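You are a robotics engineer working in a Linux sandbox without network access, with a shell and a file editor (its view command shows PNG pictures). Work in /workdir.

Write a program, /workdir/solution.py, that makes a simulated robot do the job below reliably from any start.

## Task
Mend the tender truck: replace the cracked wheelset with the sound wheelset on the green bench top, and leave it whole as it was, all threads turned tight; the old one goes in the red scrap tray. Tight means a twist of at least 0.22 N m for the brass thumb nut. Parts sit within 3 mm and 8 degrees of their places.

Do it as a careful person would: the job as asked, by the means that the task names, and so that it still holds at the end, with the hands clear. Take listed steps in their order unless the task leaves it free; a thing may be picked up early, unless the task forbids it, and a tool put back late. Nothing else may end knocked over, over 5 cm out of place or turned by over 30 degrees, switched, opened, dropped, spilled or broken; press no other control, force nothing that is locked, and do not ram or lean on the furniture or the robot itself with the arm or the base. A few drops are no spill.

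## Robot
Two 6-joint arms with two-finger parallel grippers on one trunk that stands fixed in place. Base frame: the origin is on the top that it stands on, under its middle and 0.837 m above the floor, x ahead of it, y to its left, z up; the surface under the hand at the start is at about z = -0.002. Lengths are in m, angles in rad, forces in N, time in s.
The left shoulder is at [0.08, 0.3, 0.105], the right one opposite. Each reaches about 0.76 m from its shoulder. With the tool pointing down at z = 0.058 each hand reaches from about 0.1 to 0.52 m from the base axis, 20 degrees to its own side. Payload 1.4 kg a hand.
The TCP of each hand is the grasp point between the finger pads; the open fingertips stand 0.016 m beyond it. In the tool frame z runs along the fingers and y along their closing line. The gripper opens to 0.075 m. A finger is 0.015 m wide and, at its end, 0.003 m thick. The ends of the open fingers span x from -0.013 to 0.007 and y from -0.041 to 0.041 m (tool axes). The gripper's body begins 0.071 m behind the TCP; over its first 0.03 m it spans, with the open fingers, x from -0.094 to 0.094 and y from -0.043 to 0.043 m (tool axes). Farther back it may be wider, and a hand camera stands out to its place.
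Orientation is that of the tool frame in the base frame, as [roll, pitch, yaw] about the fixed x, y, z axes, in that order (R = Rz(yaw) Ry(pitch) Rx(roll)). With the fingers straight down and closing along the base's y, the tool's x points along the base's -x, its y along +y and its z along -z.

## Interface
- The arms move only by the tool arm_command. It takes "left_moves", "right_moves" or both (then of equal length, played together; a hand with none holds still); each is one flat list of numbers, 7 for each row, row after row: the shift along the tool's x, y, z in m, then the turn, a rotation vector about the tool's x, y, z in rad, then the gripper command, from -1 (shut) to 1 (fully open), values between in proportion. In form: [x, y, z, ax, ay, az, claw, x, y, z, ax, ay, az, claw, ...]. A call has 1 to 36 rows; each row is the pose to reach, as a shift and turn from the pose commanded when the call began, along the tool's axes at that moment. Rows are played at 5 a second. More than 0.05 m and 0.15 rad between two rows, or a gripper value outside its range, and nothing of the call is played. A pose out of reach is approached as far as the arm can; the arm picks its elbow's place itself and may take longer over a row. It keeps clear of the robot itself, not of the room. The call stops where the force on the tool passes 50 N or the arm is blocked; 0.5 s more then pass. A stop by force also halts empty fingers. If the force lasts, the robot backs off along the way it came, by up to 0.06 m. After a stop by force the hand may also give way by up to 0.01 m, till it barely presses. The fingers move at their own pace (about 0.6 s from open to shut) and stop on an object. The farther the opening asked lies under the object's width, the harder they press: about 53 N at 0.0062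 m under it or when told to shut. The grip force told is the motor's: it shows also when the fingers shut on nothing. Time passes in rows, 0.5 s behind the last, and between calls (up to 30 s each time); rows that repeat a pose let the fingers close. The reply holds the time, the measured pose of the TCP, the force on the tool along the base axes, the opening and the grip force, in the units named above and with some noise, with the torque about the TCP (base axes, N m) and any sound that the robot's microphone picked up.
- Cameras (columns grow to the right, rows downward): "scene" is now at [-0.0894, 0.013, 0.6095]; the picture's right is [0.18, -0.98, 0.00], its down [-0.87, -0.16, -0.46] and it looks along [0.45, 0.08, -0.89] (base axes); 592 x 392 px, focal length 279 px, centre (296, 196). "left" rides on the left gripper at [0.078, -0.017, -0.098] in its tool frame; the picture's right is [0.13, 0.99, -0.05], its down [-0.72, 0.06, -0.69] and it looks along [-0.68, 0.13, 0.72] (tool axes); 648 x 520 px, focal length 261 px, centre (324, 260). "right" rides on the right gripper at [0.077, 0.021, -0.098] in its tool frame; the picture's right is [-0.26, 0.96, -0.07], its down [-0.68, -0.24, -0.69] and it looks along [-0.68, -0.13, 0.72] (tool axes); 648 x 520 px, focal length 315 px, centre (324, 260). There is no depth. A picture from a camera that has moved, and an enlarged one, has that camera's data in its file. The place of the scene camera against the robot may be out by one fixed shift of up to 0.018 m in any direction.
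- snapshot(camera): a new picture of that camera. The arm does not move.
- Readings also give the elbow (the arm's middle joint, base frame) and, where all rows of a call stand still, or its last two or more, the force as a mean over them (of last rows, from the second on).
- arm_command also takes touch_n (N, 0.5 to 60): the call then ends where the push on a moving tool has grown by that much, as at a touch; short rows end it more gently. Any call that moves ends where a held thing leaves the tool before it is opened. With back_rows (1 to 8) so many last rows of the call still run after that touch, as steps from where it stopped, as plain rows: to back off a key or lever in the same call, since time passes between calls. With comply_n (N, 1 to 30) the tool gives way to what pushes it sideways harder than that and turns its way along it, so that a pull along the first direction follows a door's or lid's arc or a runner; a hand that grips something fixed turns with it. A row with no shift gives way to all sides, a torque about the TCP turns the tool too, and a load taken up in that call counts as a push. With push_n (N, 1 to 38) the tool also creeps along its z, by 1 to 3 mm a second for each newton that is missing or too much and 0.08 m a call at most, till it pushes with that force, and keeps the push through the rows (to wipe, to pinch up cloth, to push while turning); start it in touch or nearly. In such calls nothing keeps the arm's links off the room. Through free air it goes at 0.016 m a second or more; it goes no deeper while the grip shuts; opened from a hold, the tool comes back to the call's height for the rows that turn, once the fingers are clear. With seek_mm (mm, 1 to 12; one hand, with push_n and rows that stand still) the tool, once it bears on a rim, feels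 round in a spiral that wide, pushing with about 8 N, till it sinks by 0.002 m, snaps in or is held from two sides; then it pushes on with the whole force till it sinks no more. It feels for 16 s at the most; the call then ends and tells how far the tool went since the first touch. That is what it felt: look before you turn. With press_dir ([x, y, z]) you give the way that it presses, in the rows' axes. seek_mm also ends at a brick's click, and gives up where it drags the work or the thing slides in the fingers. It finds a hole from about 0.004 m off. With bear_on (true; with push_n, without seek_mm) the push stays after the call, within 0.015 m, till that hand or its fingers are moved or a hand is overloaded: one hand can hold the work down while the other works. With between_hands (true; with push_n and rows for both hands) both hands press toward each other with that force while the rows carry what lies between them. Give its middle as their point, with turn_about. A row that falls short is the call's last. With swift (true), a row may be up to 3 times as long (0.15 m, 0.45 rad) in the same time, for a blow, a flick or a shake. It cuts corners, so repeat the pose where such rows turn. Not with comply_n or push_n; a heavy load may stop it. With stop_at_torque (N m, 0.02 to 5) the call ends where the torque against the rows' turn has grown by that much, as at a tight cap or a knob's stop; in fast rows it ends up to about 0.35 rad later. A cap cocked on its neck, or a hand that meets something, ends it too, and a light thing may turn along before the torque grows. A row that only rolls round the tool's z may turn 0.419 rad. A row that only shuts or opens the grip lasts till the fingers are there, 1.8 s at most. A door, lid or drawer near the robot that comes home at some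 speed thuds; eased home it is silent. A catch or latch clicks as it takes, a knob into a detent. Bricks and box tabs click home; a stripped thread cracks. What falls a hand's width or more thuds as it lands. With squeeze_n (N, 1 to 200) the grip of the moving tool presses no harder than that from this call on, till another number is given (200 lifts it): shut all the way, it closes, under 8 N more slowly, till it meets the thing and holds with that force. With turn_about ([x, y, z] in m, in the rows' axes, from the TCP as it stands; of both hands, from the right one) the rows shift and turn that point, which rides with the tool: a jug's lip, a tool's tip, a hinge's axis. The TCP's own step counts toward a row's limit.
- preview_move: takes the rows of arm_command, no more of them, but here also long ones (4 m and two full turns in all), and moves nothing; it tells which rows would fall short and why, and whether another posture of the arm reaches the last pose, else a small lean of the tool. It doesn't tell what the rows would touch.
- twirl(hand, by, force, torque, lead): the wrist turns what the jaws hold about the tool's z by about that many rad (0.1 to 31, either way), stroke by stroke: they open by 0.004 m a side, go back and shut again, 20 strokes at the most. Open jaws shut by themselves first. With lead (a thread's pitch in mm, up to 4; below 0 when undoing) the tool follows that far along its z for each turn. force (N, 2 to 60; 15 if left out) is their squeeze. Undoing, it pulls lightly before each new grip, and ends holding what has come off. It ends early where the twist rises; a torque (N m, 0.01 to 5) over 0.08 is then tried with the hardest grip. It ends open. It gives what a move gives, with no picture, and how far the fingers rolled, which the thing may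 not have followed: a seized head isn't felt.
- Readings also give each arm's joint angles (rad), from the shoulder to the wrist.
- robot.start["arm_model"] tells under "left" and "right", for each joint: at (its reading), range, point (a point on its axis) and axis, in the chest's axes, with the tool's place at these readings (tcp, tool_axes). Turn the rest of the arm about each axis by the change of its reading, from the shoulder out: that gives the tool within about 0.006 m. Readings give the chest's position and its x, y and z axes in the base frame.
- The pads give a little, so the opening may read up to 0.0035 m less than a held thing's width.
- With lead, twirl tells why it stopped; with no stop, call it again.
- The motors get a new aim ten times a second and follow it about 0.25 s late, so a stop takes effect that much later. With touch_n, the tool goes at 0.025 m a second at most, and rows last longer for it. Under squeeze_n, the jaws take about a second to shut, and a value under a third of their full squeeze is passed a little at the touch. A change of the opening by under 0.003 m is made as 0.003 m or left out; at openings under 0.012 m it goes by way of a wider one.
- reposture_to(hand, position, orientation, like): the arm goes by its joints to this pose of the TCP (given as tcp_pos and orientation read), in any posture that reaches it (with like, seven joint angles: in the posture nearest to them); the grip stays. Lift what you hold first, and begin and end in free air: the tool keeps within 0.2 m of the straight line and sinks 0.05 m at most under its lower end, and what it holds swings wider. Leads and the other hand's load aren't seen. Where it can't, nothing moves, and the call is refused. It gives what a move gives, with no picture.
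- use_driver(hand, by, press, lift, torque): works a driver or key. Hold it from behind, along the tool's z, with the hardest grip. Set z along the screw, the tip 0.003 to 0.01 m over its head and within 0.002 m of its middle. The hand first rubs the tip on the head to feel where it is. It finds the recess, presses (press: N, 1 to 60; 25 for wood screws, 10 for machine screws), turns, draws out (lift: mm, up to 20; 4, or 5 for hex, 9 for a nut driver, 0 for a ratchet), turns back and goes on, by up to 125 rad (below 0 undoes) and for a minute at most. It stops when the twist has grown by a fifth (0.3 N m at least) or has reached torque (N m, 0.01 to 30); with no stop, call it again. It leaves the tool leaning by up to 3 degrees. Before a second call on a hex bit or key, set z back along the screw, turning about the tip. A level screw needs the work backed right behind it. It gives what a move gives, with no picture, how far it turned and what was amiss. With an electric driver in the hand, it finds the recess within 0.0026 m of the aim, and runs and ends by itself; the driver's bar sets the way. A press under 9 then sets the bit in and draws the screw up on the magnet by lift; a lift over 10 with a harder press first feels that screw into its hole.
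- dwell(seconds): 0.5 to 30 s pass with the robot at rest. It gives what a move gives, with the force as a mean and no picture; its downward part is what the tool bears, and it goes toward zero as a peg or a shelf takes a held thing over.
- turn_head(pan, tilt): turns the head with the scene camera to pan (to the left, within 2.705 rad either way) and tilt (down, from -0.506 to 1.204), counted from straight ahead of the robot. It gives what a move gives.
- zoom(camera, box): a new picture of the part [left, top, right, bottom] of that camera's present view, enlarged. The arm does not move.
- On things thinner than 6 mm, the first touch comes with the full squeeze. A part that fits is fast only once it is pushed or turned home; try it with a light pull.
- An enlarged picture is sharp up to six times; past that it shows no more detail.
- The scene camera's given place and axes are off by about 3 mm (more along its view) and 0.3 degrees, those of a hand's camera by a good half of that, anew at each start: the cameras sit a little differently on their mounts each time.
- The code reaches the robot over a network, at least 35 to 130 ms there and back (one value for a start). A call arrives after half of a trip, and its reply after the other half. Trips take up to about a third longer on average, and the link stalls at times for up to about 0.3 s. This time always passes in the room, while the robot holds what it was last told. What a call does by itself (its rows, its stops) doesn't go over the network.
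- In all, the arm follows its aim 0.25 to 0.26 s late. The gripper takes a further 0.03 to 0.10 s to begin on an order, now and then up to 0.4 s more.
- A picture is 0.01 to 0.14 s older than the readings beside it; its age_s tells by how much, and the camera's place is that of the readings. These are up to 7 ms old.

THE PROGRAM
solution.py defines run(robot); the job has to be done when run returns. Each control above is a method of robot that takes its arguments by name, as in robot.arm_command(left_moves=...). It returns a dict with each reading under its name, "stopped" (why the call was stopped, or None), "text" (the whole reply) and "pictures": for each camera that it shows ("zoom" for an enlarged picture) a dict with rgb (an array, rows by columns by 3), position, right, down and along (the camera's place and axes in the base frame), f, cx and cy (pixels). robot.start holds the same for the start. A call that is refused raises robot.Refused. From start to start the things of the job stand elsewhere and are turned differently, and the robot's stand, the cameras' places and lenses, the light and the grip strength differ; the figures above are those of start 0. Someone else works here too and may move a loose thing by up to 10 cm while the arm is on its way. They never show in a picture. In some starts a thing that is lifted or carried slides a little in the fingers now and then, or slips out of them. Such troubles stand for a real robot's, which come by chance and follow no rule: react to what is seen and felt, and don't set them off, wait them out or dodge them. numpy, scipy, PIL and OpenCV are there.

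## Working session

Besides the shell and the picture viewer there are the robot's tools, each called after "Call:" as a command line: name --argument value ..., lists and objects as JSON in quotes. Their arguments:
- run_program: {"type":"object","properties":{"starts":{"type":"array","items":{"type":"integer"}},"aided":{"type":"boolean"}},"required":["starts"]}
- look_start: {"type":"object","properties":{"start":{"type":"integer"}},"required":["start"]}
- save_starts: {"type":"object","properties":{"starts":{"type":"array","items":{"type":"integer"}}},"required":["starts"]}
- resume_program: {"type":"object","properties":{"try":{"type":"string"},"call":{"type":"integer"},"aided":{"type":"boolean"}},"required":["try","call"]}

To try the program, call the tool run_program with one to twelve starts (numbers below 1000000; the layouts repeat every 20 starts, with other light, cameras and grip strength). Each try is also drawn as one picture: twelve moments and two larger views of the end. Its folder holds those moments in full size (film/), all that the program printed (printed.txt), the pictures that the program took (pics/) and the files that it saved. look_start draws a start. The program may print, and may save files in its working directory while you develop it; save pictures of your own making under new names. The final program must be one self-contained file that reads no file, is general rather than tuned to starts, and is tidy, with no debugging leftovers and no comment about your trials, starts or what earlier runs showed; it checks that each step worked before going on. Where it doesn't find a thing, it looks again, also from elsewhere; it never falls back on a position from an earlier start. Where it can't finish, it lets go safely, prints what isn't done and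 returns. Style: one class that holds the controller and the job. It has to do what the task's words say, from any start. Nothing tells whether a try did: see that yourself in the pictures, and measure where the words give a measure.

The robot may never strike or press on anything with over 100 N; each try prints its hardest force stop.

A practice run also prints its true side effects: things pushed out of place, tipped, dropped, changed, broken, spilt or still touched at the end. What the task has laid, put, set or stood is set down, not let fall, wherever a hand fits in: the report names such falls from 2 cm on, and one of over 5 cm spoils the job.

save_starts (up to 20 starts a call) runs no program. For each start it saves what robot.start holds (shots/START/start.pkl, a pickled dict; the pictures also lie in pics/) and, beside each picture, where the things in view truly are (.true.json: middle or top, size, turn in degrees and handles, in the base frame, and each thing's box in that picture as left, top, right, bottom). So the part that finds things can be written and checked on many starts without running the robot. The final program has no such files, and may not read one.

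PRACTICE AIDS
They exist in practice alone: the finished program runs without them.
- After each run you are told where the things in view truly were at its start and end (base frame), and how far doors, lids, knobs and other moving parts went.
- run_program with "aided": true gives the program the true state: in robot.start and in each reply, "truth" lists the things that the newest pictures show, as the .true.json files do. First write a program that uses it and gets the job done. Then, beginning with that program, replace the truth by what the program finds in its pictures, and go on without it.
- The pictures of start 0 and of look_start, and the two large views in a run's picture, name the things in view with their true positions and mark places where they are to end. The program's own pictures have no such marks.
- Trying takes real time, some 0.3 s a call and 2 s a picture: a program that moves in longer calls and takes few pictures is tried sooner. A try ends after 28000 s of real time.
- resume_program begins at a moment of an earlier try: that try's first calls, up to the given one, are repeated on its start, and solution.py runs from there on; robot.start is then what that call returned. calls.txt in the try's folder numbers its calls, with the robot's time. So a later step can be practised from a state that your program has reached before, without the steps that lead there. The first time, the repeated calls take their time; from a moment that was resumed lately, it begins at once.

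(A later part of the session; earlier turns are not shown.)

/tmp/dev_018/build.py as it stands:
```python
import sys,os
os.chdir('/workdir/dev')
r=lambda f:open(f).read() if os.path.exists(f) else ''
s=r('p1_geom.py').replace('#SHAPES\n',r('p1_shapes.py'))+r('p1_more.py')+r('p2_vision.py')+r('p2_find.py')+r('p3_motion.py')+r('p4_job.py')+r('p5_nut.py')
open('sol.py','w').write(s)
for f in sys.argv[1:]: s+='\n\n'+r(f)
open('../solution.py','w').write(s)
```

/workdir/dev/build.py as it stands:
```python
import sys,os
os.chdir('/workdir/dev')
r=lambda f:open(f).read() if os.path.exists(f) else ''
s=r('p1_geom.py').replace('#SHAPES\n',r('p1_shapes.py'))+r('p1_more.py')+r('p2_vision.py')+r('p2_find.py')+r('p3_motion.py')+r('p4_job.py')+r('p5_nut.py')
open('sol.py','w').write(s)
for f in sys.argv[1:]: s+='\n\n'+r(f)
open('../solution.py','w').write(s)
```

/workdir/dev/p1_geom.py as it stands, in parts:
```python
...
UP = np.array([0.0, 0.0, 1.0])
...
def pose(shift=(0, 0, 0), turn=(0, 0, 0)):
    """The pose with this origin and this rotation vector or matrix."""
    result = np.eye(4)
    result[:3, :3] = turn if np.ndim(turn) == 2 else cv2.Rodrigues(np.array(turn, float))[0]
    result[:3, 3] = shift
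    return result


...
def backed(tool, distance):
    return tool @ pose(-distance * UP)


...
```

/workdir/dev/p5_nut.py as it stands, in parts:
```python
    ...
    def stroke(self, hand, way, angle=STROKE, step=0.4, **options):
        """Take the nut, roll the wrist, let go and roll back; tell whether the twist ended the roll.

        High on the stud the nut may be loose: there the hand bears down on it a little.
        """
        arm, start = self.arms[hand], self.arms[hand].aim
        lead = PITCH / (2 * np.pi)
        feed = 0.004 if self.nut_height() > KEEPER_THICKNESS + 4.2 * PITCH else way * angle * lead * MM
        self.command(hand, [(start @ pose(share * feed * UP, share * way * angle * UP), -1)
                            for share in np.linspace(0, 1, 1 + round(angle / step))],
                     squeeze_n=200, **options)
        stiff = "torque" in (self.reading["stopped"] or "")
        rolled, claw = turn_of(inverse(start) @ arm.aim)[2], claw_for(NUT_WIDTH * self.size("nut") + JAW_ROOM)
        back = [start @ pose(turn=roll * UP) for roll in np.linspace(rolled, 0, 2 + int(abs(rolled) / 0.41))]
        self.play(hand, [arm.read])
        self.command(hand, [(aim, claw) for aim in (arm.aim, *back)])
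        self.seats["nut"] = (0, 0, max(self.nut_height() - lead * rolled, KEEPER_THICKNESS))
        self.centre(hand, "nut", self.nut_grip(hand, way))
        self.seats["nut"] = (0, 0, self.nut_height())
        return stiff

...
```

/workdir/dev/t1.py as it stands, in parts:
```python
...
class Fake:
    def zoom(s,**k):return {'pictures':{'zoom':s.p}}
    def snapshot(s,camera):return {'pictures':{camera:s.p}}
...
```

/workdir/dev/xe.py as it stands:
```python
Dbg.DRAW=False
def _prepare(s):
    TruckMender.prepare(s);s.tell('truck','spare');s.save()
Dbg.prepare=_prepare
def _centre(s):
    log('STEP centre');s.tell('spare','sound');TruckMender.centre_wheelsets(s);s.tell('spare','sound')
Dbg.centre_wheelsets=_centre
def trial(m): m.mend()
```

```bash
cd /workdir/dev; grep -v SAVED ../runs/044_start1004/out.txt | awk '/STEP undo/{f=1} f' | head -42 | cut -c1-230
```

```text
STEP undo
22 42s arm_c r n24 aim[273.6, -330.1, 183.5]  at [273.0, -329.6, 182.2] F [-0.5, 0.6, -0.4] Tz 0.0 gap 75.0 0.1 q [1.45, -0.09]  
23 47s arm_c r n23 aim[261.3, -38.0, 122.3]  at [263.4, -39.1, 122.3] F [-1.6, -2.0, -0.5] Tz 0.02 gap 40.0 0.0 q [1.41, 1.03]  
   fit@25 scene+right jig=0.88 truck=0.73 nut=0.86 keeper=0.93 cracked=0.77 sound=0.81 s=0.9920
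    nut in right [2.7, -0.6, 61.9] [0.2, -3.0, 74.4] hand err [-3.3, 11.0, -0.5] [3.3, -2.1, -0.4]
    nut in truck [-0.0, -0.0, 9.1] [-0.0, -0.0, -0.0]
26 50s arm_c r n2 aim[258.7, -36.6, 100.0]  at [259.9, -36.6, 102.6] F [-0.7, -1.4, 0.4] Tz 0.03 gap 40.0 0.2 q [1.35, 1.06]  
   fit@28 scene+right jig=0.91 truck=0.76 nut=0.88 keeper=0.94 cracked=0.77 sound=0.79 s=0.9922
    nut in right [-0.9, -0.1, 41.1] [-0.3, -0.8, 74.4] hand err [-3.5, 11.2, -0.5] [3.3, -1.8, -0.5]
    nut in truck [0.0, 0.0, 9.2] [-0.0, 0.0, 0.0]
29 55s arm_c r n10 aim[259.1, -36.9, 80.0]  at [260.1, -37.3, 80.9] F [2.4, 3.5, 1.1] Tz -0.03 gap 40.0 0.1 q [1.27, 1.06]  
   fit@31 scene+right jig=0.92 truck=0.75 nut=0.89 keeper=0.94 cracked=0.76 sound=0.74 s=0.9921
    nut in right [-0.2, -0.2, 19.7] [-0.2, -0.2, 74.8] hand err [-4.0, 11.4, -1.0] [3.4, -1.8, -0.4]
    nut in truck [-0.0, 0.0, 9.1] [-0.1, -0.0, -0.0]
32 58s arm_c r n7 aim[259.1, -36.8, 80.4] {'squeeze_n': 200} at [262.5, -38.0, 83.2] F [2.8, 3.5, 3.0] Tz -0.08 gap 24.0 50.8 q [1.28, -1.1]  
33 59s arm_c r n1 aim[262.5, -38.0, 83.2]  at [262.8, -38.6, 82.8] F [-1.1, -2.9, -1.4] Tz 0.06 gap 24.0 51.3 q [1.27, -1.1]  
34 62s arm_c r n8 aim[259.1, -36.9, 80.0]  at [258.9, -34.7, 78.7] F [0.7, 0.5, 0.6] Tz 0.04 gap 40.0 0.1 q [1.27, 1.05]  
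35 64s arm_c r n9 aim[259.1, -36.9, 79.8]  at [259.3, -36.6, 79.3] F [0.5, 0.3, -0.3] Tz -0.03 gap 40.0 0.0 q [1.27, 1.06]  
   fit@37 scene+right jig=0.91 truck=0.76 nut=0.84 keeper=0.92 cracked=0.77 sound=0.76 s=0.9922
    nut in right [-1.1, -0.3, 18.0] [-0.3, -0.1, 74.8] hand err [-4.3, 11.7, -1.1] [3.4, -1.9, -0.3]
    nut in truck [0.0, -0.0, 9.6] [-0.0, 0.0, -0.0]
38 68s arm_c r n9 aim[259.5, -37.7, 80.8]  at [260.0, -37.6, 79.7] F [0.5, 0.0, 0.2] Tz -0.01 gap 40.0 0.1 q [1.27, 1.06]  
   fit@40 scene+right jig=0.93 truck=0.77 nut=0.85 keeper=0.92 cracked=0.75 sound=0.75 s=0.9920
    nut in right [-0.1, 0.3, 18.1] [-0.3, -0.1, 74.7] hand err [-4.2, 11.6, -1.1] [3.4, -1.9, -0.3]
    nut in truck [-0.0, 0.0, 9.6] [-0.1, -0.0, 0.0]
41 72s arm_c r n7 aim[259.5, -37.7, 81.2] {'squeeze_n': 200} at [262.7, -38.3, 82.1] F [2.1, 1.9, 2.2] Tz -0.07 gap 24.6 51.6 q [1.27, -1.1]  
42 73s arm_c r n1 aim[262.7, -38.3, 82.1]  at [262.8, -38.6, 82.1] F [0.0, -0.5, -1.1] Tz 0.06 gap 24.6 51.7 q [1.27, -1.1]  
43 75s arm_c r n8 aim[259.5, -37.7, 80.8]  at [260.1, -35.5, 79.6] F [1.9, 2.8, 0.8] Tz 0.03 gap 39.6 0.1 q [1.28, 1.05]  
44 78s arm_c r n9 aim[259.3, -37.6, 81.5]  at [259.5, -37.7, 80.3] F [-0.7, 0.4, 0.6] Tz -0.01 gap 39.6 0.2 q [1.27, 1.06]  
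   fit@46 scene+right jig=0.92 truck=0.79 nut=0.88 keeper=0.95 cracked=0.77 sound=0.74 s=0.9919
    nut in right [-1.0, 0.4, 18.5] [-0.3, -0.1, 74.9] hand err [-4.8, 11.8, -1.0] [3.4, -1.9, -0.2]
    nut in truck [-0.0, 0.0, 10.0] [-0.0, 0.0, -0.0]
47 81s arm_c r n7 aim[259.3, -37.6, 81.8] {'squeeze_n': 200} at [262.7, -38.8, 83.0] F [1.7, 1.9, 3.3] Tz -0.06 gap 24.1 51.0 q [1.28, -1.1]  
48 82s arm_c r n1 aim[262.7, -38.8, 83.0]  at [263.1, -39.3, 83.0] F [-0.5, -1.4, -0.5] Tz 0.02 gap 24.1 51.3 q [1.28, -1.1]  
49 84s arm_c r n8 aim[259.3, -37.6, 81.5]  at [259.3, -35.8, 81.0] F [0.1, 1.3, 1.0] Tz 0.01 gap 40.1 0.0 q [1.28, 1.05]  
50 87s arm_c r n9 aim[260.1, -37.7, 82.1]  at [260.1, -37.7, 82.3] F [-1.2, -0.8, 0.1] Tz -0.02 gap 40.1 0.1 q [1.28, 1.06]  
   fit@52 scene+right jig=0.92 truck=0.73 nut=0.89 keeper=0.95 cracked=0.76 sound=0.74 s=0.9920
    nut in right [-0.1, -0.0, 19.9] [-0.3, -0.2, 74.6] hand err [-4.5, 11.8, -1.3] [3.4, -1.9, -0.3]
    nut in truck [0.0, 0.0, 10.4] [-0.0, 0.0, 0.0]
53 91s arm_c r n7 aim[260.2, -37.7, 82.5] {'squeeze_n': 200} at [262.6, -38.2, 84.7] F [2.9, 4.9, 1.7] Tz -0.07 gap 24.5 51.5 q [1.28, -1.1]  
54 92s arm_c r n1 aim[262.6, -38.2, 84.7]  at [263.1, -39.0, 84.6] F [-1.3, -2.4, 0.0] Tz -0.01 gap 24.5 51.3 q [1.28, -1.1]  
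55 94s arm_c r n8 aim[260.1, -37.7, 82.1]  at [260.3, -36.1, 81.2] F [2.5, 3.3, 1.2] Tz 0.02 gap 39.5 0.0 q [1.28, 1.05]  
```

Call:
resume_program --try "041_start1004" --call 34

```text
start 1004: the program ran to its end; ended at 57 s after 0 calls; force stops 1, the hardest at 50 N; side effects: the hand isn't clear of tt nut; tt nut was turned back after it was tightened; picture: runs/047_start1004/film.png
truly, at the start (base frame, m): sound wheelset middle [0.253, 0.028, 0.047], turned -89.0 degrees; sound wheelset middle [0.219, -0.216, 0.025], turned 72.0 degrees; maple keeper plate middle [0.254, -0.026, 0.056], turned -89.0 degrees; brass thumb nut middle [0.254, -0.026, 0.068], turned -89.0 degrees; cracked wheelset middle [0.255, -0.079, 0.047], turned -89.0 degrees; red scrap tray top [0.234, 0.202, 0.0], turned -79.0 degrees; round smokebox front middle [0.296, -0.343, 0.018], turned -64.0 degrees; notched wheelset holder middle [0.219, -0.216, 0.013], turned -108.0 degrees; red scrap tray middle [0.234, 0.202, 0.008], turned -79.0 degrees; long dowel-hole holder middle [0.187, -0.488, 0.005], turned -70.0 degrees; tender truck leaflet middle [0.464, -0.092, 0.12], turned -90.0 degrees; walnut tender truck middle [0.254, -0.026, 0.038], turned -89.0 degrees; banded locomotive boiler middle [0.331, -0.614, 0.049], turned -96.0 degrees; locomotive boiler leaflet middle [0.542, -0.632, 0.12], turned -89.0 degrees
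truly, at the end (base frame, m): sound wheelset middle [0.255, 0.028, 0.047], turned -89.0 degrees; sound wheelset middle [0.219, -0.216, 0.025], turned 72.0 degrees; maple keeper plate middle [0.255, -0.026, 0.056], turned -89.0 degrees; brass thumb nut middle [0.255, -0.026, 0.069], turned 47.0 degrees; cracked wheelset middle [0.259, -0.079, 0.047], turned -89.0 degrees; red scrap tray top [0.234, 0.202, 0.0], turned -79.0 degrees; walnut tender truck middle [0.255, -0.026, 0.038], turned -89.0 degrees; notched wheelset holder middle [0.219, -0.216, 0.013], turned -108.0 degrees; tender truck leaflet middle [0.464, -0.092, 0.12], turned -90.0 degrees; red scrap tray middle [0.234, 0.202, 0.008], turned -79.0 degrees; round smokebox front middle [0.296, -0.343, 0.018], turned -64.0 degrees; brass bell middle [0.161, -0.417, 0.022], turned -70.0 degrees
['time: 56.9', 'left_tcp_pos: [0.2686, 0.3232, 0.1833]', 'left_orientation: [3.131, 0.109, -3.129]', 'left_ft_force: [0.7, -0.3, -0.1]', 'left_ft_torque: [0.01, 0.01, -0.01]', 'left_finger_gap: 0.075', 'left_gripper_force: 0.0', 'left_joint angles: [-0.093, -0.141, 0.0, 1.712, 1.464, 1.573, -0.08]', 'right_tcp_pos: [0.264, -0.0367, 0.0807]', 'right_orientation: [-3.091, -0.032, -2.756]', 'right_ft_force: [-3.5, -5.1, -1.9]', 'right_ft_torque: [0.02, -0.06, -0.03]', 'right_finger_gap: 0.0398', 'right_gripper_force: 0.2', 'right_joint angles: [0.866, 0.442, 0.0, 1.468, 1.285, 1.6, 0.48]', "right joints allow a turn about the tool's z of: [1.571, -2.618]", 'stops so far: 1, the hardest at 50 N', 'stopped in row 8 (right hand): the force on the tool passed its limit at 50 N (the readings are from after the stop); the commanded pose is now the measured one'] stopped in row 8 (right hand): the force on the tool passed its limit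 at 50 N (the readings are from after the stop); the commanded pose is now the measured one
```

```bash
cd /workdir; cat > solution.py <<'E'
def run(robot):
    robot.snapshot(camera="right")
    robot.zoom(camera="right", box=[200, 130, 460, 340])
    robot.zoom(camera="scene", box=[270, 130, 360, 190])
E
grep -n "HANDLING = " -A16 dev/sol.py; grep -n "^KEEPER\|^JAW_ROOM\|^NUT_\|^FINGERTIP\|^STROKE\|^DEAD_BANDS\|^PITCH" dev/sol.py; grep -n '"keeper":' dev/sol.py; sed -n 10,34p dev/sol.py
```

```text
284:WHEELSET_HANDLING = SimpleNamespace(
285-    holds=[*holds([(0, -35.5, 11), (0, 35.5, 11)]),
286-           *holds([(0, -26, 0)], (90, 0, 0), 30), *holds([(0, 26, 0)], (-90, 0, 0), 30)],
287-    widths=(2 * FLANGE_RADIUS, 13, 2 * FLANGE_RADIUS), turns=(0, 180), lift=12, clear=32,
288-    spine=[(0, -32, 0), (0, 32, 0)], play=doubt((2, 2, 2.5), (1, 0, 3)))
289:HANDLING = {
290-    "nut": SimpleNamespace(
291-        holds=[*holds([(0, 0, 3.5)], step=30), *holds([(0, 0, 12)], (180, 0, 0), 30),
292-               *holds([(-5, 0, 7.5)], (0, 90, 0))],
293-        widths=(NUT_WIDTH, NUT_WIDTH, NUT_HEIGHT), turns=range(0, 360, 30), lift=7, clear=7,
294-        spine=[(0, 0, 0)], play=doubt((2, 2, 0.5), (0.3, 0.3, 0))),
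295-    "keeper": SimpleNamespace(
296-        holds=[hold for x in (0, -20, 20, -40, 40) for hold in (
297-            *holds([(x, 0, 2)]), *holds([(x, -9, 4.5)], (90, 0, 0)), *holds([(x, 9, 4.5)], (-90, 0, 0)))],
298-        widths=(KEEPER_LENGTH, KEEPER_WIDTH, KEEPER_THICKNESS), turns=[0], lift=22, clear=22,
299-        spine=[(-52, 0, 0), (0, 0, 0), (52, 0, 0)], play=doubt((2, 2, 0.5), (0.3, 0.3, 2))),
300-    **dict.fromkeys(WHEELSETS, WHEELSET_HANDLING),
301-}
302-
303-# How far a part may be off between two looks: in the fingers, where it was found, or in its seat.
304-HELD_PLAY, FOUND_PLAY = doubt(1, 1.5), doubt((3, 3, 4), 3)
305-SEAT_PLAY = {"truck": doubt((0.5, 0.7, 0.3), (0.4, 0.1, 0.3)),
21:FINGERTIP = 0.016
22:DEAD_BANDS = np.array([3.5, 8, -12, 11, 5, 5]) * 1e-3
23:STROKE = 2.4
25:JAW_ROOM = 0.014
197:KEEPER_LENGTH, KEEPER_WIDTH, KEEPER_THICKNESS = 140, 46, 9
198:NUT_HEIGHT, NUT_WIDTH, COLLAR_HEIGHT = 15, 26, 4
200:PITCH = 1
228:    "keeper": union(
295:    "keeper": SimpleNamespace(
306:             "nut": doubt((0.2, 0.2, 0.7), (0.3, 0.3, 0)), "keeper": doubt(0.2, (0.1, 0.1, 0.5)),
541:        self.seats = {"truck": (0, 0, JIG_DEPTH), "nut": (0, 0, KEEPER_THICKNESS), "keeper": (0, 0, 0),
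1201:        if name == "keeper":
1516:        return share > {"nut": 0.68, "keeper": 0.82}.get(name, 0.6)
1541:        if name == "keeper":

import cv2
import numpy as np
from scipy.spatial import ConvexHull, cKDTree
from scipy.spatial.transform import Rotation

MM = 1e-3
DEG = np.pi / 180
UP = np.array([0.0, 0.0, 1.0])
HANDS = ("left", "right")
SIDES = (-1, 1)
FINGERTIP = 0.016
DEAD_BANDS = np.array([3.5, 8, -12, 11, 5, 5]) * 1e-3
STROKE = 2.4
FINAL_TWISTS = (0.46, 0.4, 0.33)  # N m as read; the wrist's own friction takes a part of it
JAW_ROOM = 0.014
LOW_THINGS = 0.036
TILTS = (0, 8, 16, 24, 36, -8, -16, -24, -36)
ANYHOW = None
CELL = 0.0025
BENCH_GRID = np.stack(np.meshgrid(np.arange(-0.1, 0.699, CELL), np.arange(-0.6, 0.6, CELL), 0,
                                  indexing="ij"), axis=-1)[:, :, 0]


# ---------------------------------------------------------------- poses (4 x 4 matrices)
```

Call:
resume_program --try "041_start1004" --call 34

```text
start 1004: the program ran to its end; ended at 57 s after 3 calls; force stops 1, the hardest at 50 N; side effects: the hand isn't clear of tt nut; tt nut was turned back after it was tightened; picture: runs/048_start1004/film.png
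truly, at the start (base frame, m): sound wheelset middle [0.253, 0.028, 0.047], turned -89.0 degrees; sound wheelset middle [0.219, -0.216, 0.025], turned 72.0 degrees; maple keeper plate middle [0.254, -0.026, 0.056], turned -89.0 degrees; brass thumb nut middle [0.254, -0.026, 0.068], turned -89.0 degrees; cracked wheelset middle [0.255, -0.079, 0.047], turned -89.0 degrees; red scrap tray top [0.234, 0.202, 0.0], turned -79.0 degrees; round smokebox front middle [0.296, -0.343, 0.018], turned -64.0 degrees; notched wheelset holder middle [0.219, -0.216, 0.013], turned -108.0 degrees; red scrap tray middle [0.234, 0.202, 0.008], turned -79.0 degrees; long dowel-hole holder middle [0.187, -0.488, 0.005], turned -70.0 degrees; tender truck leaflet middle [0.464, -0.092, 0.12], turned -90.0 degrees; walnut tender truck middle [0.254, -0.026, 0.038], turned -89.0 degrees; banded locomotive boiler middle [0.331, -0.614, 0.049], turned -96.0 degrees; locomotive boiler leaflet middle [0.542, -0.632, 0.12], turned -89.0 degrees
truly, at the end (base frame, m): sound wheelset middle [0.255, 0.028, 0.047], turned -89.0 degrees; sound wheelset middle [0.219, -0.216, 0.025], turned 72.0 degrees; maple keeper plate middle [0.255, -0.026, 0.056], turned -89.0 degrees; brass thumb nut middle [0.255, -0.026, 0.069], turned 47.0 degrees; cracked wheelset middle [0.259, -0.079, 0.047], turned -89.0 degrees; red scrap tray top [0.234, 0.202, 0.0], turned -79.0 degrees; walnut tender truck middle [0.255, -0.026, 0.038], turned -89.0 degrees; notched wheelset holder middle [0.219, -0.216, 0.013], turned -108.0 degrees; tender truck leaflet middle [0.464, -0.092, 0.12], turned -90.0 degrees; red scrap tray middle [0.234, 0.202, 0.008], turned -79.0 degrees; round smokebox front middle [0.296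, -0.343, 0.018], turned -64.0 degrees; brass bell middle [0.161, -0.417, 0.022], turned -70.0 degrees
```

```bash
cd /workdir/dev; python3 build.py; cd ../runs/048_start1004/pics; ls; python3 - <<'E'
import cv2,glob,numpy as np
fs=sorted(glob.glob('*.png'))[-3:]
ims=[cv2.imread(f) for f in fs]
ims=[cv2.resize(i,(int(i.shape[1]*430/i.shape[0]),430)) for i in ims]
cv2.imwrite('/tmp/knock.png',np.hstack(ims))
E
```

```text
045_right.json
045_right.png
046_zoom.json
046_zoom.png
047_zoom.json
047_zoom.png
```

View /tmp/knock.png

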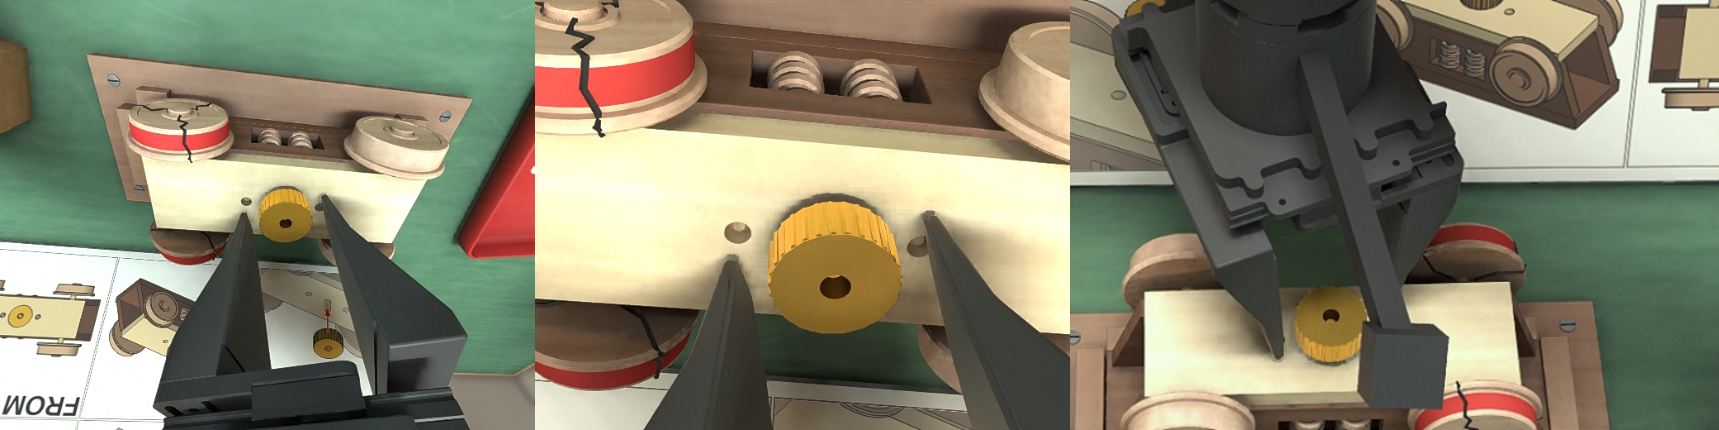

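```bash
cd /workdir/dev; python3 - <<'E'
p='p5_nut.py';s=open(p).read()
old='''        back = [start @ pose(turn=roll * UP) for roll in np.linspace(rolled, 0, 2 + int(abs(rolled) / 0.41))]
'''
new='''        back = [backed(start, 0.006) @ pose(turn=roll * UP)
                for roll in np.linspace(rolled, 0, 2 + int(abs(rolled) / 0.41))]
'''
assert s.count(old)==1;s=s.replace(old,new)
old='''        High on the stud the nut may be loose: there the hand bears down on it a little.
'''
new=old+'''        It rolls back raised, so that the fingertips pass clear of the keeper and its holes.
'''
assert s.count(old)==1;s=s.replace(old,new)
open(p,'w').write(s)
E
grep -n "def backed" -A2 p1_geom.py; grep -n "def stroke" -A24 p5_nut.py; python3 build.py dbg.py xe.py
```

```text
74:def backed(tool, distance):
75-    return tool @ pose(-distance * UP)
76-
30:    def stroke(self, hand, way, angle=STROKE, step=0.4, **options):
31-        """Take the nut, roll the wrist, let go and roll back; tell whether the twist ended the roll.
32-
33-        High on the stud the nut may be loose: there the hand bears down on it a little.
34-        It rolls back raised, so that the fingertips pass clear of the keeper and its holes.
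35-        """
36-        arm, start = self.arms[hand], self.arms[hand].aim
37-        lead = PITCH / (2 * np.pi)
38-        feed = 0.004 if self.nut_height() > KEEPER_THICKNESS + 4.2 * PITCH else way * angle * lead * MM
39-        self.command(hand, [(start @ pose(share * feed * UP, share * way * angle * UP), -1)
40-                            for share in np.linspace(0, 1, 1 + round(angle / step))],
41-                     squeeze_n=200, **options)
42-        stiff = "torque" in (self.reading["stopped"] or "")
43-        rolled, claw = turn_of(inverse(start) @ arm.aim)[2], claw_for(NUT_WIDTH * self.size("nut") + JAW_ROOM)
44-        back = [backed(start, 0.006) @ pose(turn=roll * UP)
45-                for roll in np.linspace(rolled, 0, 2 + int(abs(rolled) / 0.41))]
46-        self.play(hand, [arm.read])
47-        self.command(hand, [(aim, claw) for aim in (arm.aim, *back)])
48-        self.seats["nut"] = (0, 0, max(self.nut_height() - lead * rolled, KEEPER_THICKNESS))
49-        self.centre(hand, "nut", self.nut_grip(hand, way))
50-        self.seats["nut"] = (0, 0, self.nut_height())
51-        return stiff
52-
53-    def undo_nut(self):
54-        """Turn the nut back until it climbs no more."""
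```

Call:
run_program --starts '[1004,1000,1013,1018,1022,1027,1030,1034]' --aided true

```text
start 1004: the program ran to its end; ended at 795 s after 824 calls; force stops 0; side effects: none; picture: runs/049_start1004/film.png
truly, at the start (base frame, m): sound wheelset middle [0.253, 0.028, 0.047], turned -89.0 degrees; sound wheelset middle [0.219, -0.216, 0.025], turned 72.0 degrees; maple keeper plate middle [0.254, -0.026, 0.056], turned -89.0 degrees; brass thumb nut middle [0.254, -0.026, 0.068], turned -89.0 degrees; cracked wheelset middle [0.255, -0.079, 0.047], turned -89.0 degrees; red scrap tray top [0.234, 0.202, 0.0], turned -79.0 degrees; round smokebox front middle [0.296, -0.343, 0.018], turned -64.0 degrees; notched wheelset holder middle [0.219, -0.216, 0.013], turned -108.0 degrees; red scrap tray middle [0.234, 0.202, 0.008], turned -79.0 degrees; long dowel-hole holder middle [0.187, -0.488, 0.005], turned -70.0 degrees; tender truck leaflet middle [0.464, -0.092, 0.12], turned -90.0 degrees; walnut tender truck middle [0.254, -0.026, 0.038], turned -89.0 degrees; banded locomotive boiler middle [0.331, -0.614, 0.049], turned -96.0 degrees; locomotive boiler leaflet middle [0.542, -0.632, 0.12], turned -89.0 degrees
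truly, at the end (base frame, m): sound wheelset middle [0.254, 0.028, 0.047], turned -89.0 degrees; sound wheelset middle [0.254, -0.079, 0.047], turned 91.0 degrees; maple keeper plate middle [0.254, -0.025, 0.056], turned -88.0 degrees; brass thumb nut middle [0.254, -0.025, 0.068], turned -56.0 degrees; cracked wheelset middle [0.236, 0.199, 0.025], turned -79.0 degrees; red scrap tray top [0.234, 0.202, 0.0], turned -79.0 degrees; round smokebox front middle [0.296, -0.343, 0.018], turned -64.0 degrees; notched wheelset holder middle [0.219, -0.216, 0.013], turned -108.0 degrees; brass bell middle [0.161, -0.417, 0.022], turned -70.0 degrees; red scrap tray middle [0.234, 0.202, 0.008], turned -79.0 degrees; tall oak dome middle [0.179, -0.467, 0.026], turned -70.0 degrees; long dowel-hole holder middle [0.187, -0.488, 0.005], turned -70.0 degrees; red headlamp middle [0.197, -0.516, 0.021], turned 20.0 degrees; tender truck leaflet middle [0.464, -0.092, 0.12], turned -90.0 degrees; banded locomotive boiler middle [0.331, -0.614, 0.049], turned -96.0 degrees; walnut tender truck middle [0.254, -0.025, 0.038], turned -89.0 degrees
The truck is mended, and the cracked wheelset lies in the scrap tray.

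start 1000: the program ran to its end; ended at 938 s after 935 calls; force stops 0; side effects: none; picture: runs/049_start1000/film.png
truly, at the start (base frame, m): sound wheelset middle [0.315, 0.077, 0.052], turned -94.0 degrees; sound wheelset middle [0.167, -0.179, 0.029], turned -68.0 degrees; maple keeper plate middle [0.311, 0.019, 0.063], turned -94.0 degrees; brass thumb nut middle [0.311, 0.019, 0.075], turned -94.0 degrees; cracked wheelset middle [0.307, -0.039, 0.052], turned -94.0 degrees; red scrap tray top [0.318, 0.274, 0.002], turned -96.0 degrees; round smokebox front middle [0.36, -0.318, 0.024], turned -81.0 degrees; red scrap tray middle [0.318, 0.274, 0.012], turned -96.0 degrees; tender truck leaflet middle [0.534, 0.057, 0.16], turned -91.0 degrees; notched wheelset holder middle [0.167, -0.179, 0.016], turned -68.0 degrees; walnut tender truck middle [0.311, 0.019, 0.042], turned -94.0 degrees; brass bell middle [0.102, -0.492, 0.028], turned -85.0 degrees; tall oak dome middle [0.107, -0.549, 0.033], turned -85.0 degrees; banded locomotive boiler middle [0.327, -0.677, 0.061], turned -115.0 degrees; long dowel-hole holder middle [0.11, -0.575, 0.008], turned -85.0 degrees; locomotive boiler leaflet middle [0.57, -0.686, 0.16], turned -94.0 degrees
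truly, at the end (base frame, m): sound wheelset middle [0.315, 0.076, 0.052], turned -94.0 degrees; sound wheelset middle [0.307, -0.039, 0.052], turned -94.0 degrees; maple keeper plate middle [0.311, 0.019, 0.063], turned -94.0 degrees; brass thumb nut middle [0.311, 0.019, 0.075], turned -150.0 degrees; cracked wheelset middle [0.321, 0.277, 0.029], turned 55.0 degrees; red scrap tray top [0.318, 0.274, 0.002], turned -96.0 degrees; round smokebox front middle [0.36, -0.318, 0.024], turned -81.0 degrees; red scrap tray middle [0.318, 0.274, 0.012], turned -96.0 degrees; notched wheelset holder middle [0.167, -0.179, 0.016], turned -68.0 degrees; tall oak dome middle [0.107, -0.549, 0.033], turned -85.0 degrees; walnut tender truck middle [0.311, 0.019, 0.042], turned -94.0 degrees; long dowel-hole holder middle [0.11, -0.575, 0.008], turned -85.0 degrees; red headlamp middle [0.112, -0.607, 0.027], turned 6.0 degrees; tender truck leaflet middle [0.534, 0.057, 0.16], turned -91.0 degrees; banded locomotive boiler middle [0.327, -0.677, 0.061], turned -115.0 degrees
The truck is mended, and the cracked wheelset lies in the scrap tray.

start 1013: the program ran to its end; ended at 853 s after 767 calls; force stops 0; side effects: none; picture: runs/049_start1013/film.png
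truly, at the start (base frame, m): sound wheelset middle [0.207, -0.032, 0.051], turned -93.0 degrees; sound wheelset middle [0.253, -0.319, 0.028], turned -63.0 degrees; maple keeper plate middle [0.204, -0.09, 0.062], turned -93.0 degrees; brass thumb nut middle [0.204, -0.09, 0.075], turned -93.0 degrees; cracked wheelset middle [0.2, -0.148, 0.051], turned -93.0 degrees; red scrap tray top [0.223, 0.16, 0.001], turned -81.0 degrees; notched wheelset holder middle [0.254, -0.319, 0.015], turned -63.0 degrees; round smokebox front middle [0.285, -0.446, 0.023], turned -85.0 degrees; tender truck leaflet middle [0.464, -0.151, 0.154], turned -96.0 degrees; red scrap tray middle [0.223, 0.16, 0.011], turned -81.0 degrees; walnut tender truck middle [0.204, -0.09, 0.041], turned -93.0 degrees; brass bell middle [0.038, -0.618, 0.028], turned -99.0 degrees
truly, at the end (base frame, m): sound wheelset middle [0.207, -0.032, 0.051], turned -94.0 degrees; sound wheelset middle [0.201, -0.147, 0.051], turned 87.0 degrees; maple keeper plate middle [0.204, -0.09, 0.062], turned -93.0 degrees; brass thumb nut middle [0.204, -0.09, 0.075], turned 90.0 degrees; cracked wheelset middle [0.23, 0.154, 0.028], turned -51.0 degrees; red scrap tray top [0.223, 0.16, 0.001], turned -81.0 degrees; notched wheelset holder middle [0.253, -0.319, 0.015], turned -64.0 degrees; round smokebox front middle [0.285, -0.446, 0.023], turned -85.0 degrees; red scrap tray middle [0.223, 0.16, 0.011], turned -81.0 degrees; tender truck leaflet middle [0.464, -0.151, 0.154], turned -96.0 degrees; walnut tender truck middle [0.204, -0.09, 0.041], turned -93.0 degrees; brass bell middle [0.038, -0.618, 0.028], turned -99.0 degrees
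The truck is mended, and the cracked wheelset lies in the scrap tray.

start 1018: the program ran to its end; ended at 772 s after 807 calls; force stops 0; side effects: none; picture: runs/049_start1018/film.png
truly, at the start (base frame, m): sound wheelset middle [0.334, 0.063, 0.053], turned -84.0 degrees; sound wheelset middle [0.265, -0.187, 0.029], turned -56.0 degrees; maple keeper plate middle [0.341, 0.006, 0.063], turned -84.0 degrees; brass thumb nut middle [0.341, 0.006, 0.076], turned -84.0 degrees; cracked wheelset middle [0.347, -0.052, 0.053], turned -84.0 degrees; red scrap tray top [0.309, 0.253, 0.002], turned -88.0 degrees; red scrap tray middle [0.309, 0.253, 0.012], turned -88.0 degrees; round smokebox front middle [0.484, -0.383, 0.022], turned -33.0 degrees; notched wheelset holder middle [0.265, -0.188, 0.016], turned -56.0 degrees; tender truck leaflet middle [0.585, 0.088, 0.131], turned -71.0 degrees; tall oak dome middle [0.26, -0.525, 0.03], turned -68.0 degrees; long dowel-hole holder middle [0.27, -0.549, 0.007], turned -68.0 degrees; walnut tender truck middle [0.341, 0.006, 0.043], turned -84.0 degrees; red headlamp middle [0.282, -0.579, 0.025], turned 22.0 degrees; banded locomotive boiler middle [0.484, -0.641, 0.056], turned -86.0 degrees
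truly, at the end (base frame, m): sound wheelset middle [0.336, 0.063, 0.052], turned -84.0 degrees; sound wheelset middle [0.346, -0.052, 0.052], turned 96.0 degrees; maple keeper plate middle [0.341, 0.006, 0.063], turned -84.0 degrees; brass thumb nut middle [0.341, 0.006, 0.076], turned -3.0 degrees; cracked wheelset middle [0.322, 0.249, 0.03], turned -58.0 degrees; red scrap tray middle [0.309, 0.253, 0.012], turned -88.0 degrees; notched wheelset holder middle [0.265, -0.188, 0.016], turned -56.0 degrees; brass bell middle [0.239, -0.471, 0.026], turned -68.0 degrees; tall oak dome middle [0.26, -0.525, 0.03], turned -68.0 degrees; round smokebox front middle [0.484, -0.383, 0.022], turned -33.0 degrees; long dowel-hole holder middle [0.27, -0.549, 0.007], turned -68.0 degrees; red headlamp middle [0.282, -0.579, 0.025], turned 22.0 degrees; walnut tender truck middle [0.341, 0.006, 0.043], turned -84.0 degrees; tender truck leaflet middle [0.585, 0.088, 0.131], turned -71.0 degrees; banded locomotive boiler middle [0.484, -0.641, 0.056], turned -86.0 degrees
The truck is mended, and the cracked wheelset lies in the scrap tray.

start 1022: the program ran to its end; ended at 773 s after 886 calls; force stops 0; side effects: none; picture: runs/049_start1022/film.png
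truly, at the start (base frame, m): sound wheelset middle [0.332, 0.019, 0.051], turned -89.0 degrees; sound wheelset middle [0.362, -0.201, 0.028], turned -69.0 degrees; maple keeper plate middle [0.334, -0.037, 0.061], turned -89.0 degrees; brass thumb nut middle [0.334, -0.037, 0.073], turned -89.0 degrees; cracked wheelset middle [0.335, -0.093, 0.051], turned -89.0 degrees; red scrap tray top [0.327, 0.206, 0.003], turned -94.0 degrees; notched wheelset holder middle [0.362, -0.201, 0.016], turned -69.0 degrees; red scrap tray middle [0.327, 0.206, 0.012], turned -94.0 degrees; round smokebox front middle [0.459, -0.445, 0.025], turned -113.0 degrees; walnut tender truck middle [0.334, -0.037, 0.041], turned -89.0 degrees; brass bell middle [0.252, -0.549, 0.028], turned -125.0 degrees; tender truck leaflet middle [0.571, -0.025, 0.153], turned -78.0 degrees; long dowel-hole holder middle [0.208, -0.612, 0.008], turned -125.0 degrees; locomotive boiler leaflet middle [0.614, -0.681, 0.153], turned -85.0 degrees; banded locomotive boiler middle [0.403, -0.733, 0.06], turned -99.0 degrees
truly, at the end (base frame, m): sound wheelset middle [0.331, 0.018, 0.051], turned -89.0 degrees; sound wheelset middle [0.334, -0.093, 0.051], turned 91.0 degrees; maple keeper plate middle [0.334, -0.038, 0.061], turned -89.0 degrees; brass thumb nut middle [0.334, -0.038, 0.073], turned -74.0 degrees; cracked wheelset middle [0.333, 0.204, 0.029], turned -65.0 degrees; red scrap tray top [0.327, 0.206, 0.003], turned -94.0 degrees; red scrap tray middle [0.327, 0.206, 0.012], turned -94.0 degrees; notched wheelset holder middle [0.362, -0.201, 0.016], turned -69.0 degrees; brass bell middle [0.252, -0.549, 0.028], turned -125.0 degrees; round smokebox front middle [0.459, -0.445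, 0.025], turned -113.0 degrees; tall oak dome middle [0.222, -0.593, 0.032], turned -125.0 degrees; walnut tender truck middle [0.334, -0.038, 0.041], turned -89.0 degrees; long dowel-hole holder middle [0.208, -0.612, 0.008], turned -125.0 degrees; red headlamp middle [0.191, -0.636, 0.027], turned -35.0 degrees; tender truck leaflet middle [0.571, -0.025, 0.153], turned -78.0 degrees; banded locomotive boiler middle [0.403, -0.733, 0.06], turned -99.0 degrees
The truck is mended, and the cracked wheelset lies in the scrap tray.

start 1027: the program ran to its end; ended at 738 s after 820 calls; force stops 0; side effects: none; picture: runs/049_start1027/film.png
truly, at the start (base frame, m): sound wheelset middle [0.251, 0.06, 0.043], turned -88.0 degrees; sound wheelset middle [0.174, -0.194, 0.022], turned 105.0 degrees; maple keeper plate middle [0.253, 0.007, 0.052], turned -88.0 degrees; brass thumb nut middle [0.253, 0.007, 0.064], turned -88.0 degrees; cracked wheelset middle [0.255, -0.045, 0.043], turned -88.0 degrees; red scrap tray top [0.23, 0.224, -0.002], turned -91.0 degrees; round smokebox front middle [0.373, -0.326, 0.017], turned -102.0 degrees; red scrap tray middle [0.23, 0.224, 0.007], turned -91.0 degrees; tender truck leaflet middle [0.472, -0.045, 0.116], turned -83.0 degrees; notched wheelset holder middle [0.174, -0.194, 0.01], turned -75.0 degrees; locomotive boiler leaflet middle [0.506, -0.594, 0.116], turned -77.0 degrees; red headlamp middle [0.17, -0.505, 0.019], turned 56.0 degrees; tall oak dome middle [0.13, -0.474, 0.025], turned -38.0 degrees; long dowel-hole holder middle [0.147, -0.488, 0.002], turned -38.0 degrees; walnut tender truck middle [0.253, 0.007, 0.034], turned -88.0 degrees; banded locomotive boiler middle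 [0.305, -0.621, 0.049], turned -93.0 degrees
truly, at the end (base frame, m): sound wheelset middle [0.251, 0.059, 0.043], turned -88.0 degrees; sound wheelset middle [0.254, -0.044, 0.043], turned 92.0 degrees; maple keeper plate middle [0.253, 0.007, 0.052], turned -87.0 degrees; brass thumb nut middle [0.253, 0.008, 0.064], turned 62.0 degrees; cracked wheelset middle [0.234, 0.232, 0.022], turned -90.0 degrees; red scrap tray top [0.23, 0.224, -0.002], turned -91.0 degrees; round smokebox front middle [0.373, -0.326, 0.017], turned -102.0 degrees; red scrap tray middle [0.23, 0.224, 0.007], turned -91.0 degrees; notched wheelset holder middle [0.174, -0.194, 0.01], turned -75.0 degrees; red headlamp middle [0.17, -0.505, 0.019], turned 56.0 degrees; long dowel-hole holder middle [0.147, -0.488, 0.002], turned -38.0 degrees; banded locomotive boiler middle [0.305, -0.621, 0.049], turned -93.0 degrees; walnut tender truck middle [0.253, 0.008, 0.034], turned -88.0 degrees; tender truck leaflet middle [0.472, -0.045, 0.116], turned -83.0 degrees; locomotive boiler leaflet middle [0.506, -0.594, 0.116], turned -77.0 degrees
The truck is mended, and the cracked wheelset lies in the scrap tray.

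start 1030: the program ran to its end; ended at 831 s after 895 calls; force stops 0; side effects: none; picture: runs/049_start1030/film.png
truly, at the start (base frame, m): sound wheelset middle [0.345, 0.072, 0.055], turned -86.0 degrees; sound wheelset middle [0.352, -0.251, 0.031], turned -112.0 degrees; maple keeper plate middle [0.35, 0.014, 0.065], turned -86.0 degrees; brass thumb nut middle [0.35, 0.014, 0.078], turned -86.0 degrees; cracked wheelset middle [0.354, -0.044, 0.055], turned -86.0 degrees; red scrap tray top [0.315, 0.256, 0.004], turned -86.0 degrees; notched wheelset holder middle [0.351, -0.252, 0.018], turned -112.0 degrees; red scrap tray middle [0.315, 0.256, 0.013], turned -86.0 degrees; round smokebox front middle [0.398, -0.414, 0.024], turned -32.0 degrees; brass bell middle [0.268, -0.529, 0.028], turned -100.0 degrees; walnut tender truck middle [0.35, 0.014, 0.045], turned -86.0 degrees; tender truck leaflet middle [0.611, -0.057, 0.138], turned -88.0 degrees; tall oak dome middle [0.258, -0.585, 0.033], turned -100.0 degrees; long dowel-hole holder middle [0.254, -0.609, 0.009], turned -100.0 degrees; banded locomotive boiler middle [0.452, -0.689, 0.059], turned -92.0 degrees
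truly, at the end (base frame, m): sound wheelset middle [0.345, 0.071, 0.055], turned -86.0 degrees; sound wheelset middle [0.354, -0.044, 0.055], turned -86.0 degrees; maple keeper plate middle [0.35, 0.014, 0.065], turned -86.0 degrees; brass thumb nut middle [0.35, 0.014, 0.078], turned -132.0 degrees; cracked wheelset middle [0.316, 0.267, 0.031], turned -56.0 degrees; red scrap tray middle [0.315, 0.256, 0.013], turned -86.0 degrees; notched wheelset holder middle [0.351, -0.251, 0.018], turned -112.0 degrees; round smokebox front middle [0.398, -0.414, 0.024], turned -32.0 degrees; brass bell middle [0.268, -0.529, 0.028], turned -100.0 degrees; tall oak dome middle [0.258, -0.585, 0.033], turned -100.0 degrees; long dowel-hole holder middle [0.254, -0.609, 0.009], turned -100.0 degrees; walnut tender truck middle [0.35, 0.014, 0.045], turned -86.0 degrees; tender truck leaflet middle [0.611, -0.057, 0.138], turned -88.0 degrees; banded locomotive boiler middle [0.452, -0.689, 0.059], turned -92.0 degrees
The truck is mended, and the cracked wheelset lies in the scrap tray.

start 1034: the program ran to its end; ended at 864 s after 908 calls; force stops 0; side effects: none; picture: runs/049_start1034/film.png
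truly, at the start (base frame, m): sound wheelset middle [0.353, 0.058, 0.051], turned -95.0 degrees; sound wheelset middle [0.24, -0.174, 0.028], turned -60.0 degrees; maple keeper plate middle [0.348, 0.001, 0.061], turned -95.0 degrees; brass thumb nut middle [0.348, 0.001, 0.074], turned -95.0 degrees; cracked wheelset middle [0.342, -0.056, 0.051], turned -95.0 degrees; red scrap tray top [0.381, 0.236, 0.002], turned -103.0 degrees; red scrap tray middle [0.381, 0.236, 0.012], turned -103.0 degrees; round smokebox front middle [0.395, -0.454, 0.024], turned -78.0 degrees; notched wheelset holder middle [0.24, -0.175, 0.015], turned -60.0 degrees; tender truck leaflet middle [0.597, 0.11, 0.136], turned -104.0 degrees; tall oak dome middle [0.255, -0.518, 0.033], turned -124.0 degrees; long dowel-hole holder middle [0.241, -0.539, 0.007], turned -124.0 degrees; walnut tender truck middle [0.348, 0.001, 0.041], turned -95.0 degrees; red headlamp middle [0.222, -0.566, 0.027], turned -34.0 degrees; banded locomotive boiler middle [0.317, -0.708, 0.062], turned -111.0 degrees; locomotive boiler leaflet middle [0.587, -0.7, 0.136], turned -95.0 degrees
truly, at the end (base frame, m): sound wheelset middle [0.352, 0.058, 0.051], turned -96.0 degrees; sound wheelset middle [0.343, -0.055, 0.051], turned -96.0 degrees; maple keeper plate middle [0.348, 0.001, 0.061], turned -95.0 degrees; brass thumb nut middle [0.348, 0.001, 0.074], turned -120.0 degrees; cracked wheelset middle [0.387, 0.236, 0.029], turned -73.0 degrees; brass bell middle [0.287, -0.469, 0.028], turned -124.0 degrees; notched wheelset holder middle [0.24, -0.174, 0.015], turned -60.0 degrees; red scrap tray middle [0.381, 0.236, 0.012], turned -103.0 degrees; round smokebox front middle [0.395, -0.454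, 0.024], turned -78.0 degrees; tall oak dome middle [0.255, -0.518, 0.033], turned -124.0 degrees; long dowel-hole holder middle [0.241, -0.539, 0.007], turned -124.0 degrees; red headlamp middle [0.222, -0.566, 0.027], turned -34.0 degrees; walnut tender truck middle [0.348, 0.001, 0.041], turned -95.0 degrees; tender truck leaflet middle [0.597, 0.11, 0.136], turned -104.0 degrees; banded locomotive boiler middle [0.317, -0.708, 0.062], turned -111.0 degrees
The truck is mended, and the cracked wheelset lies in the scrap tray.
```

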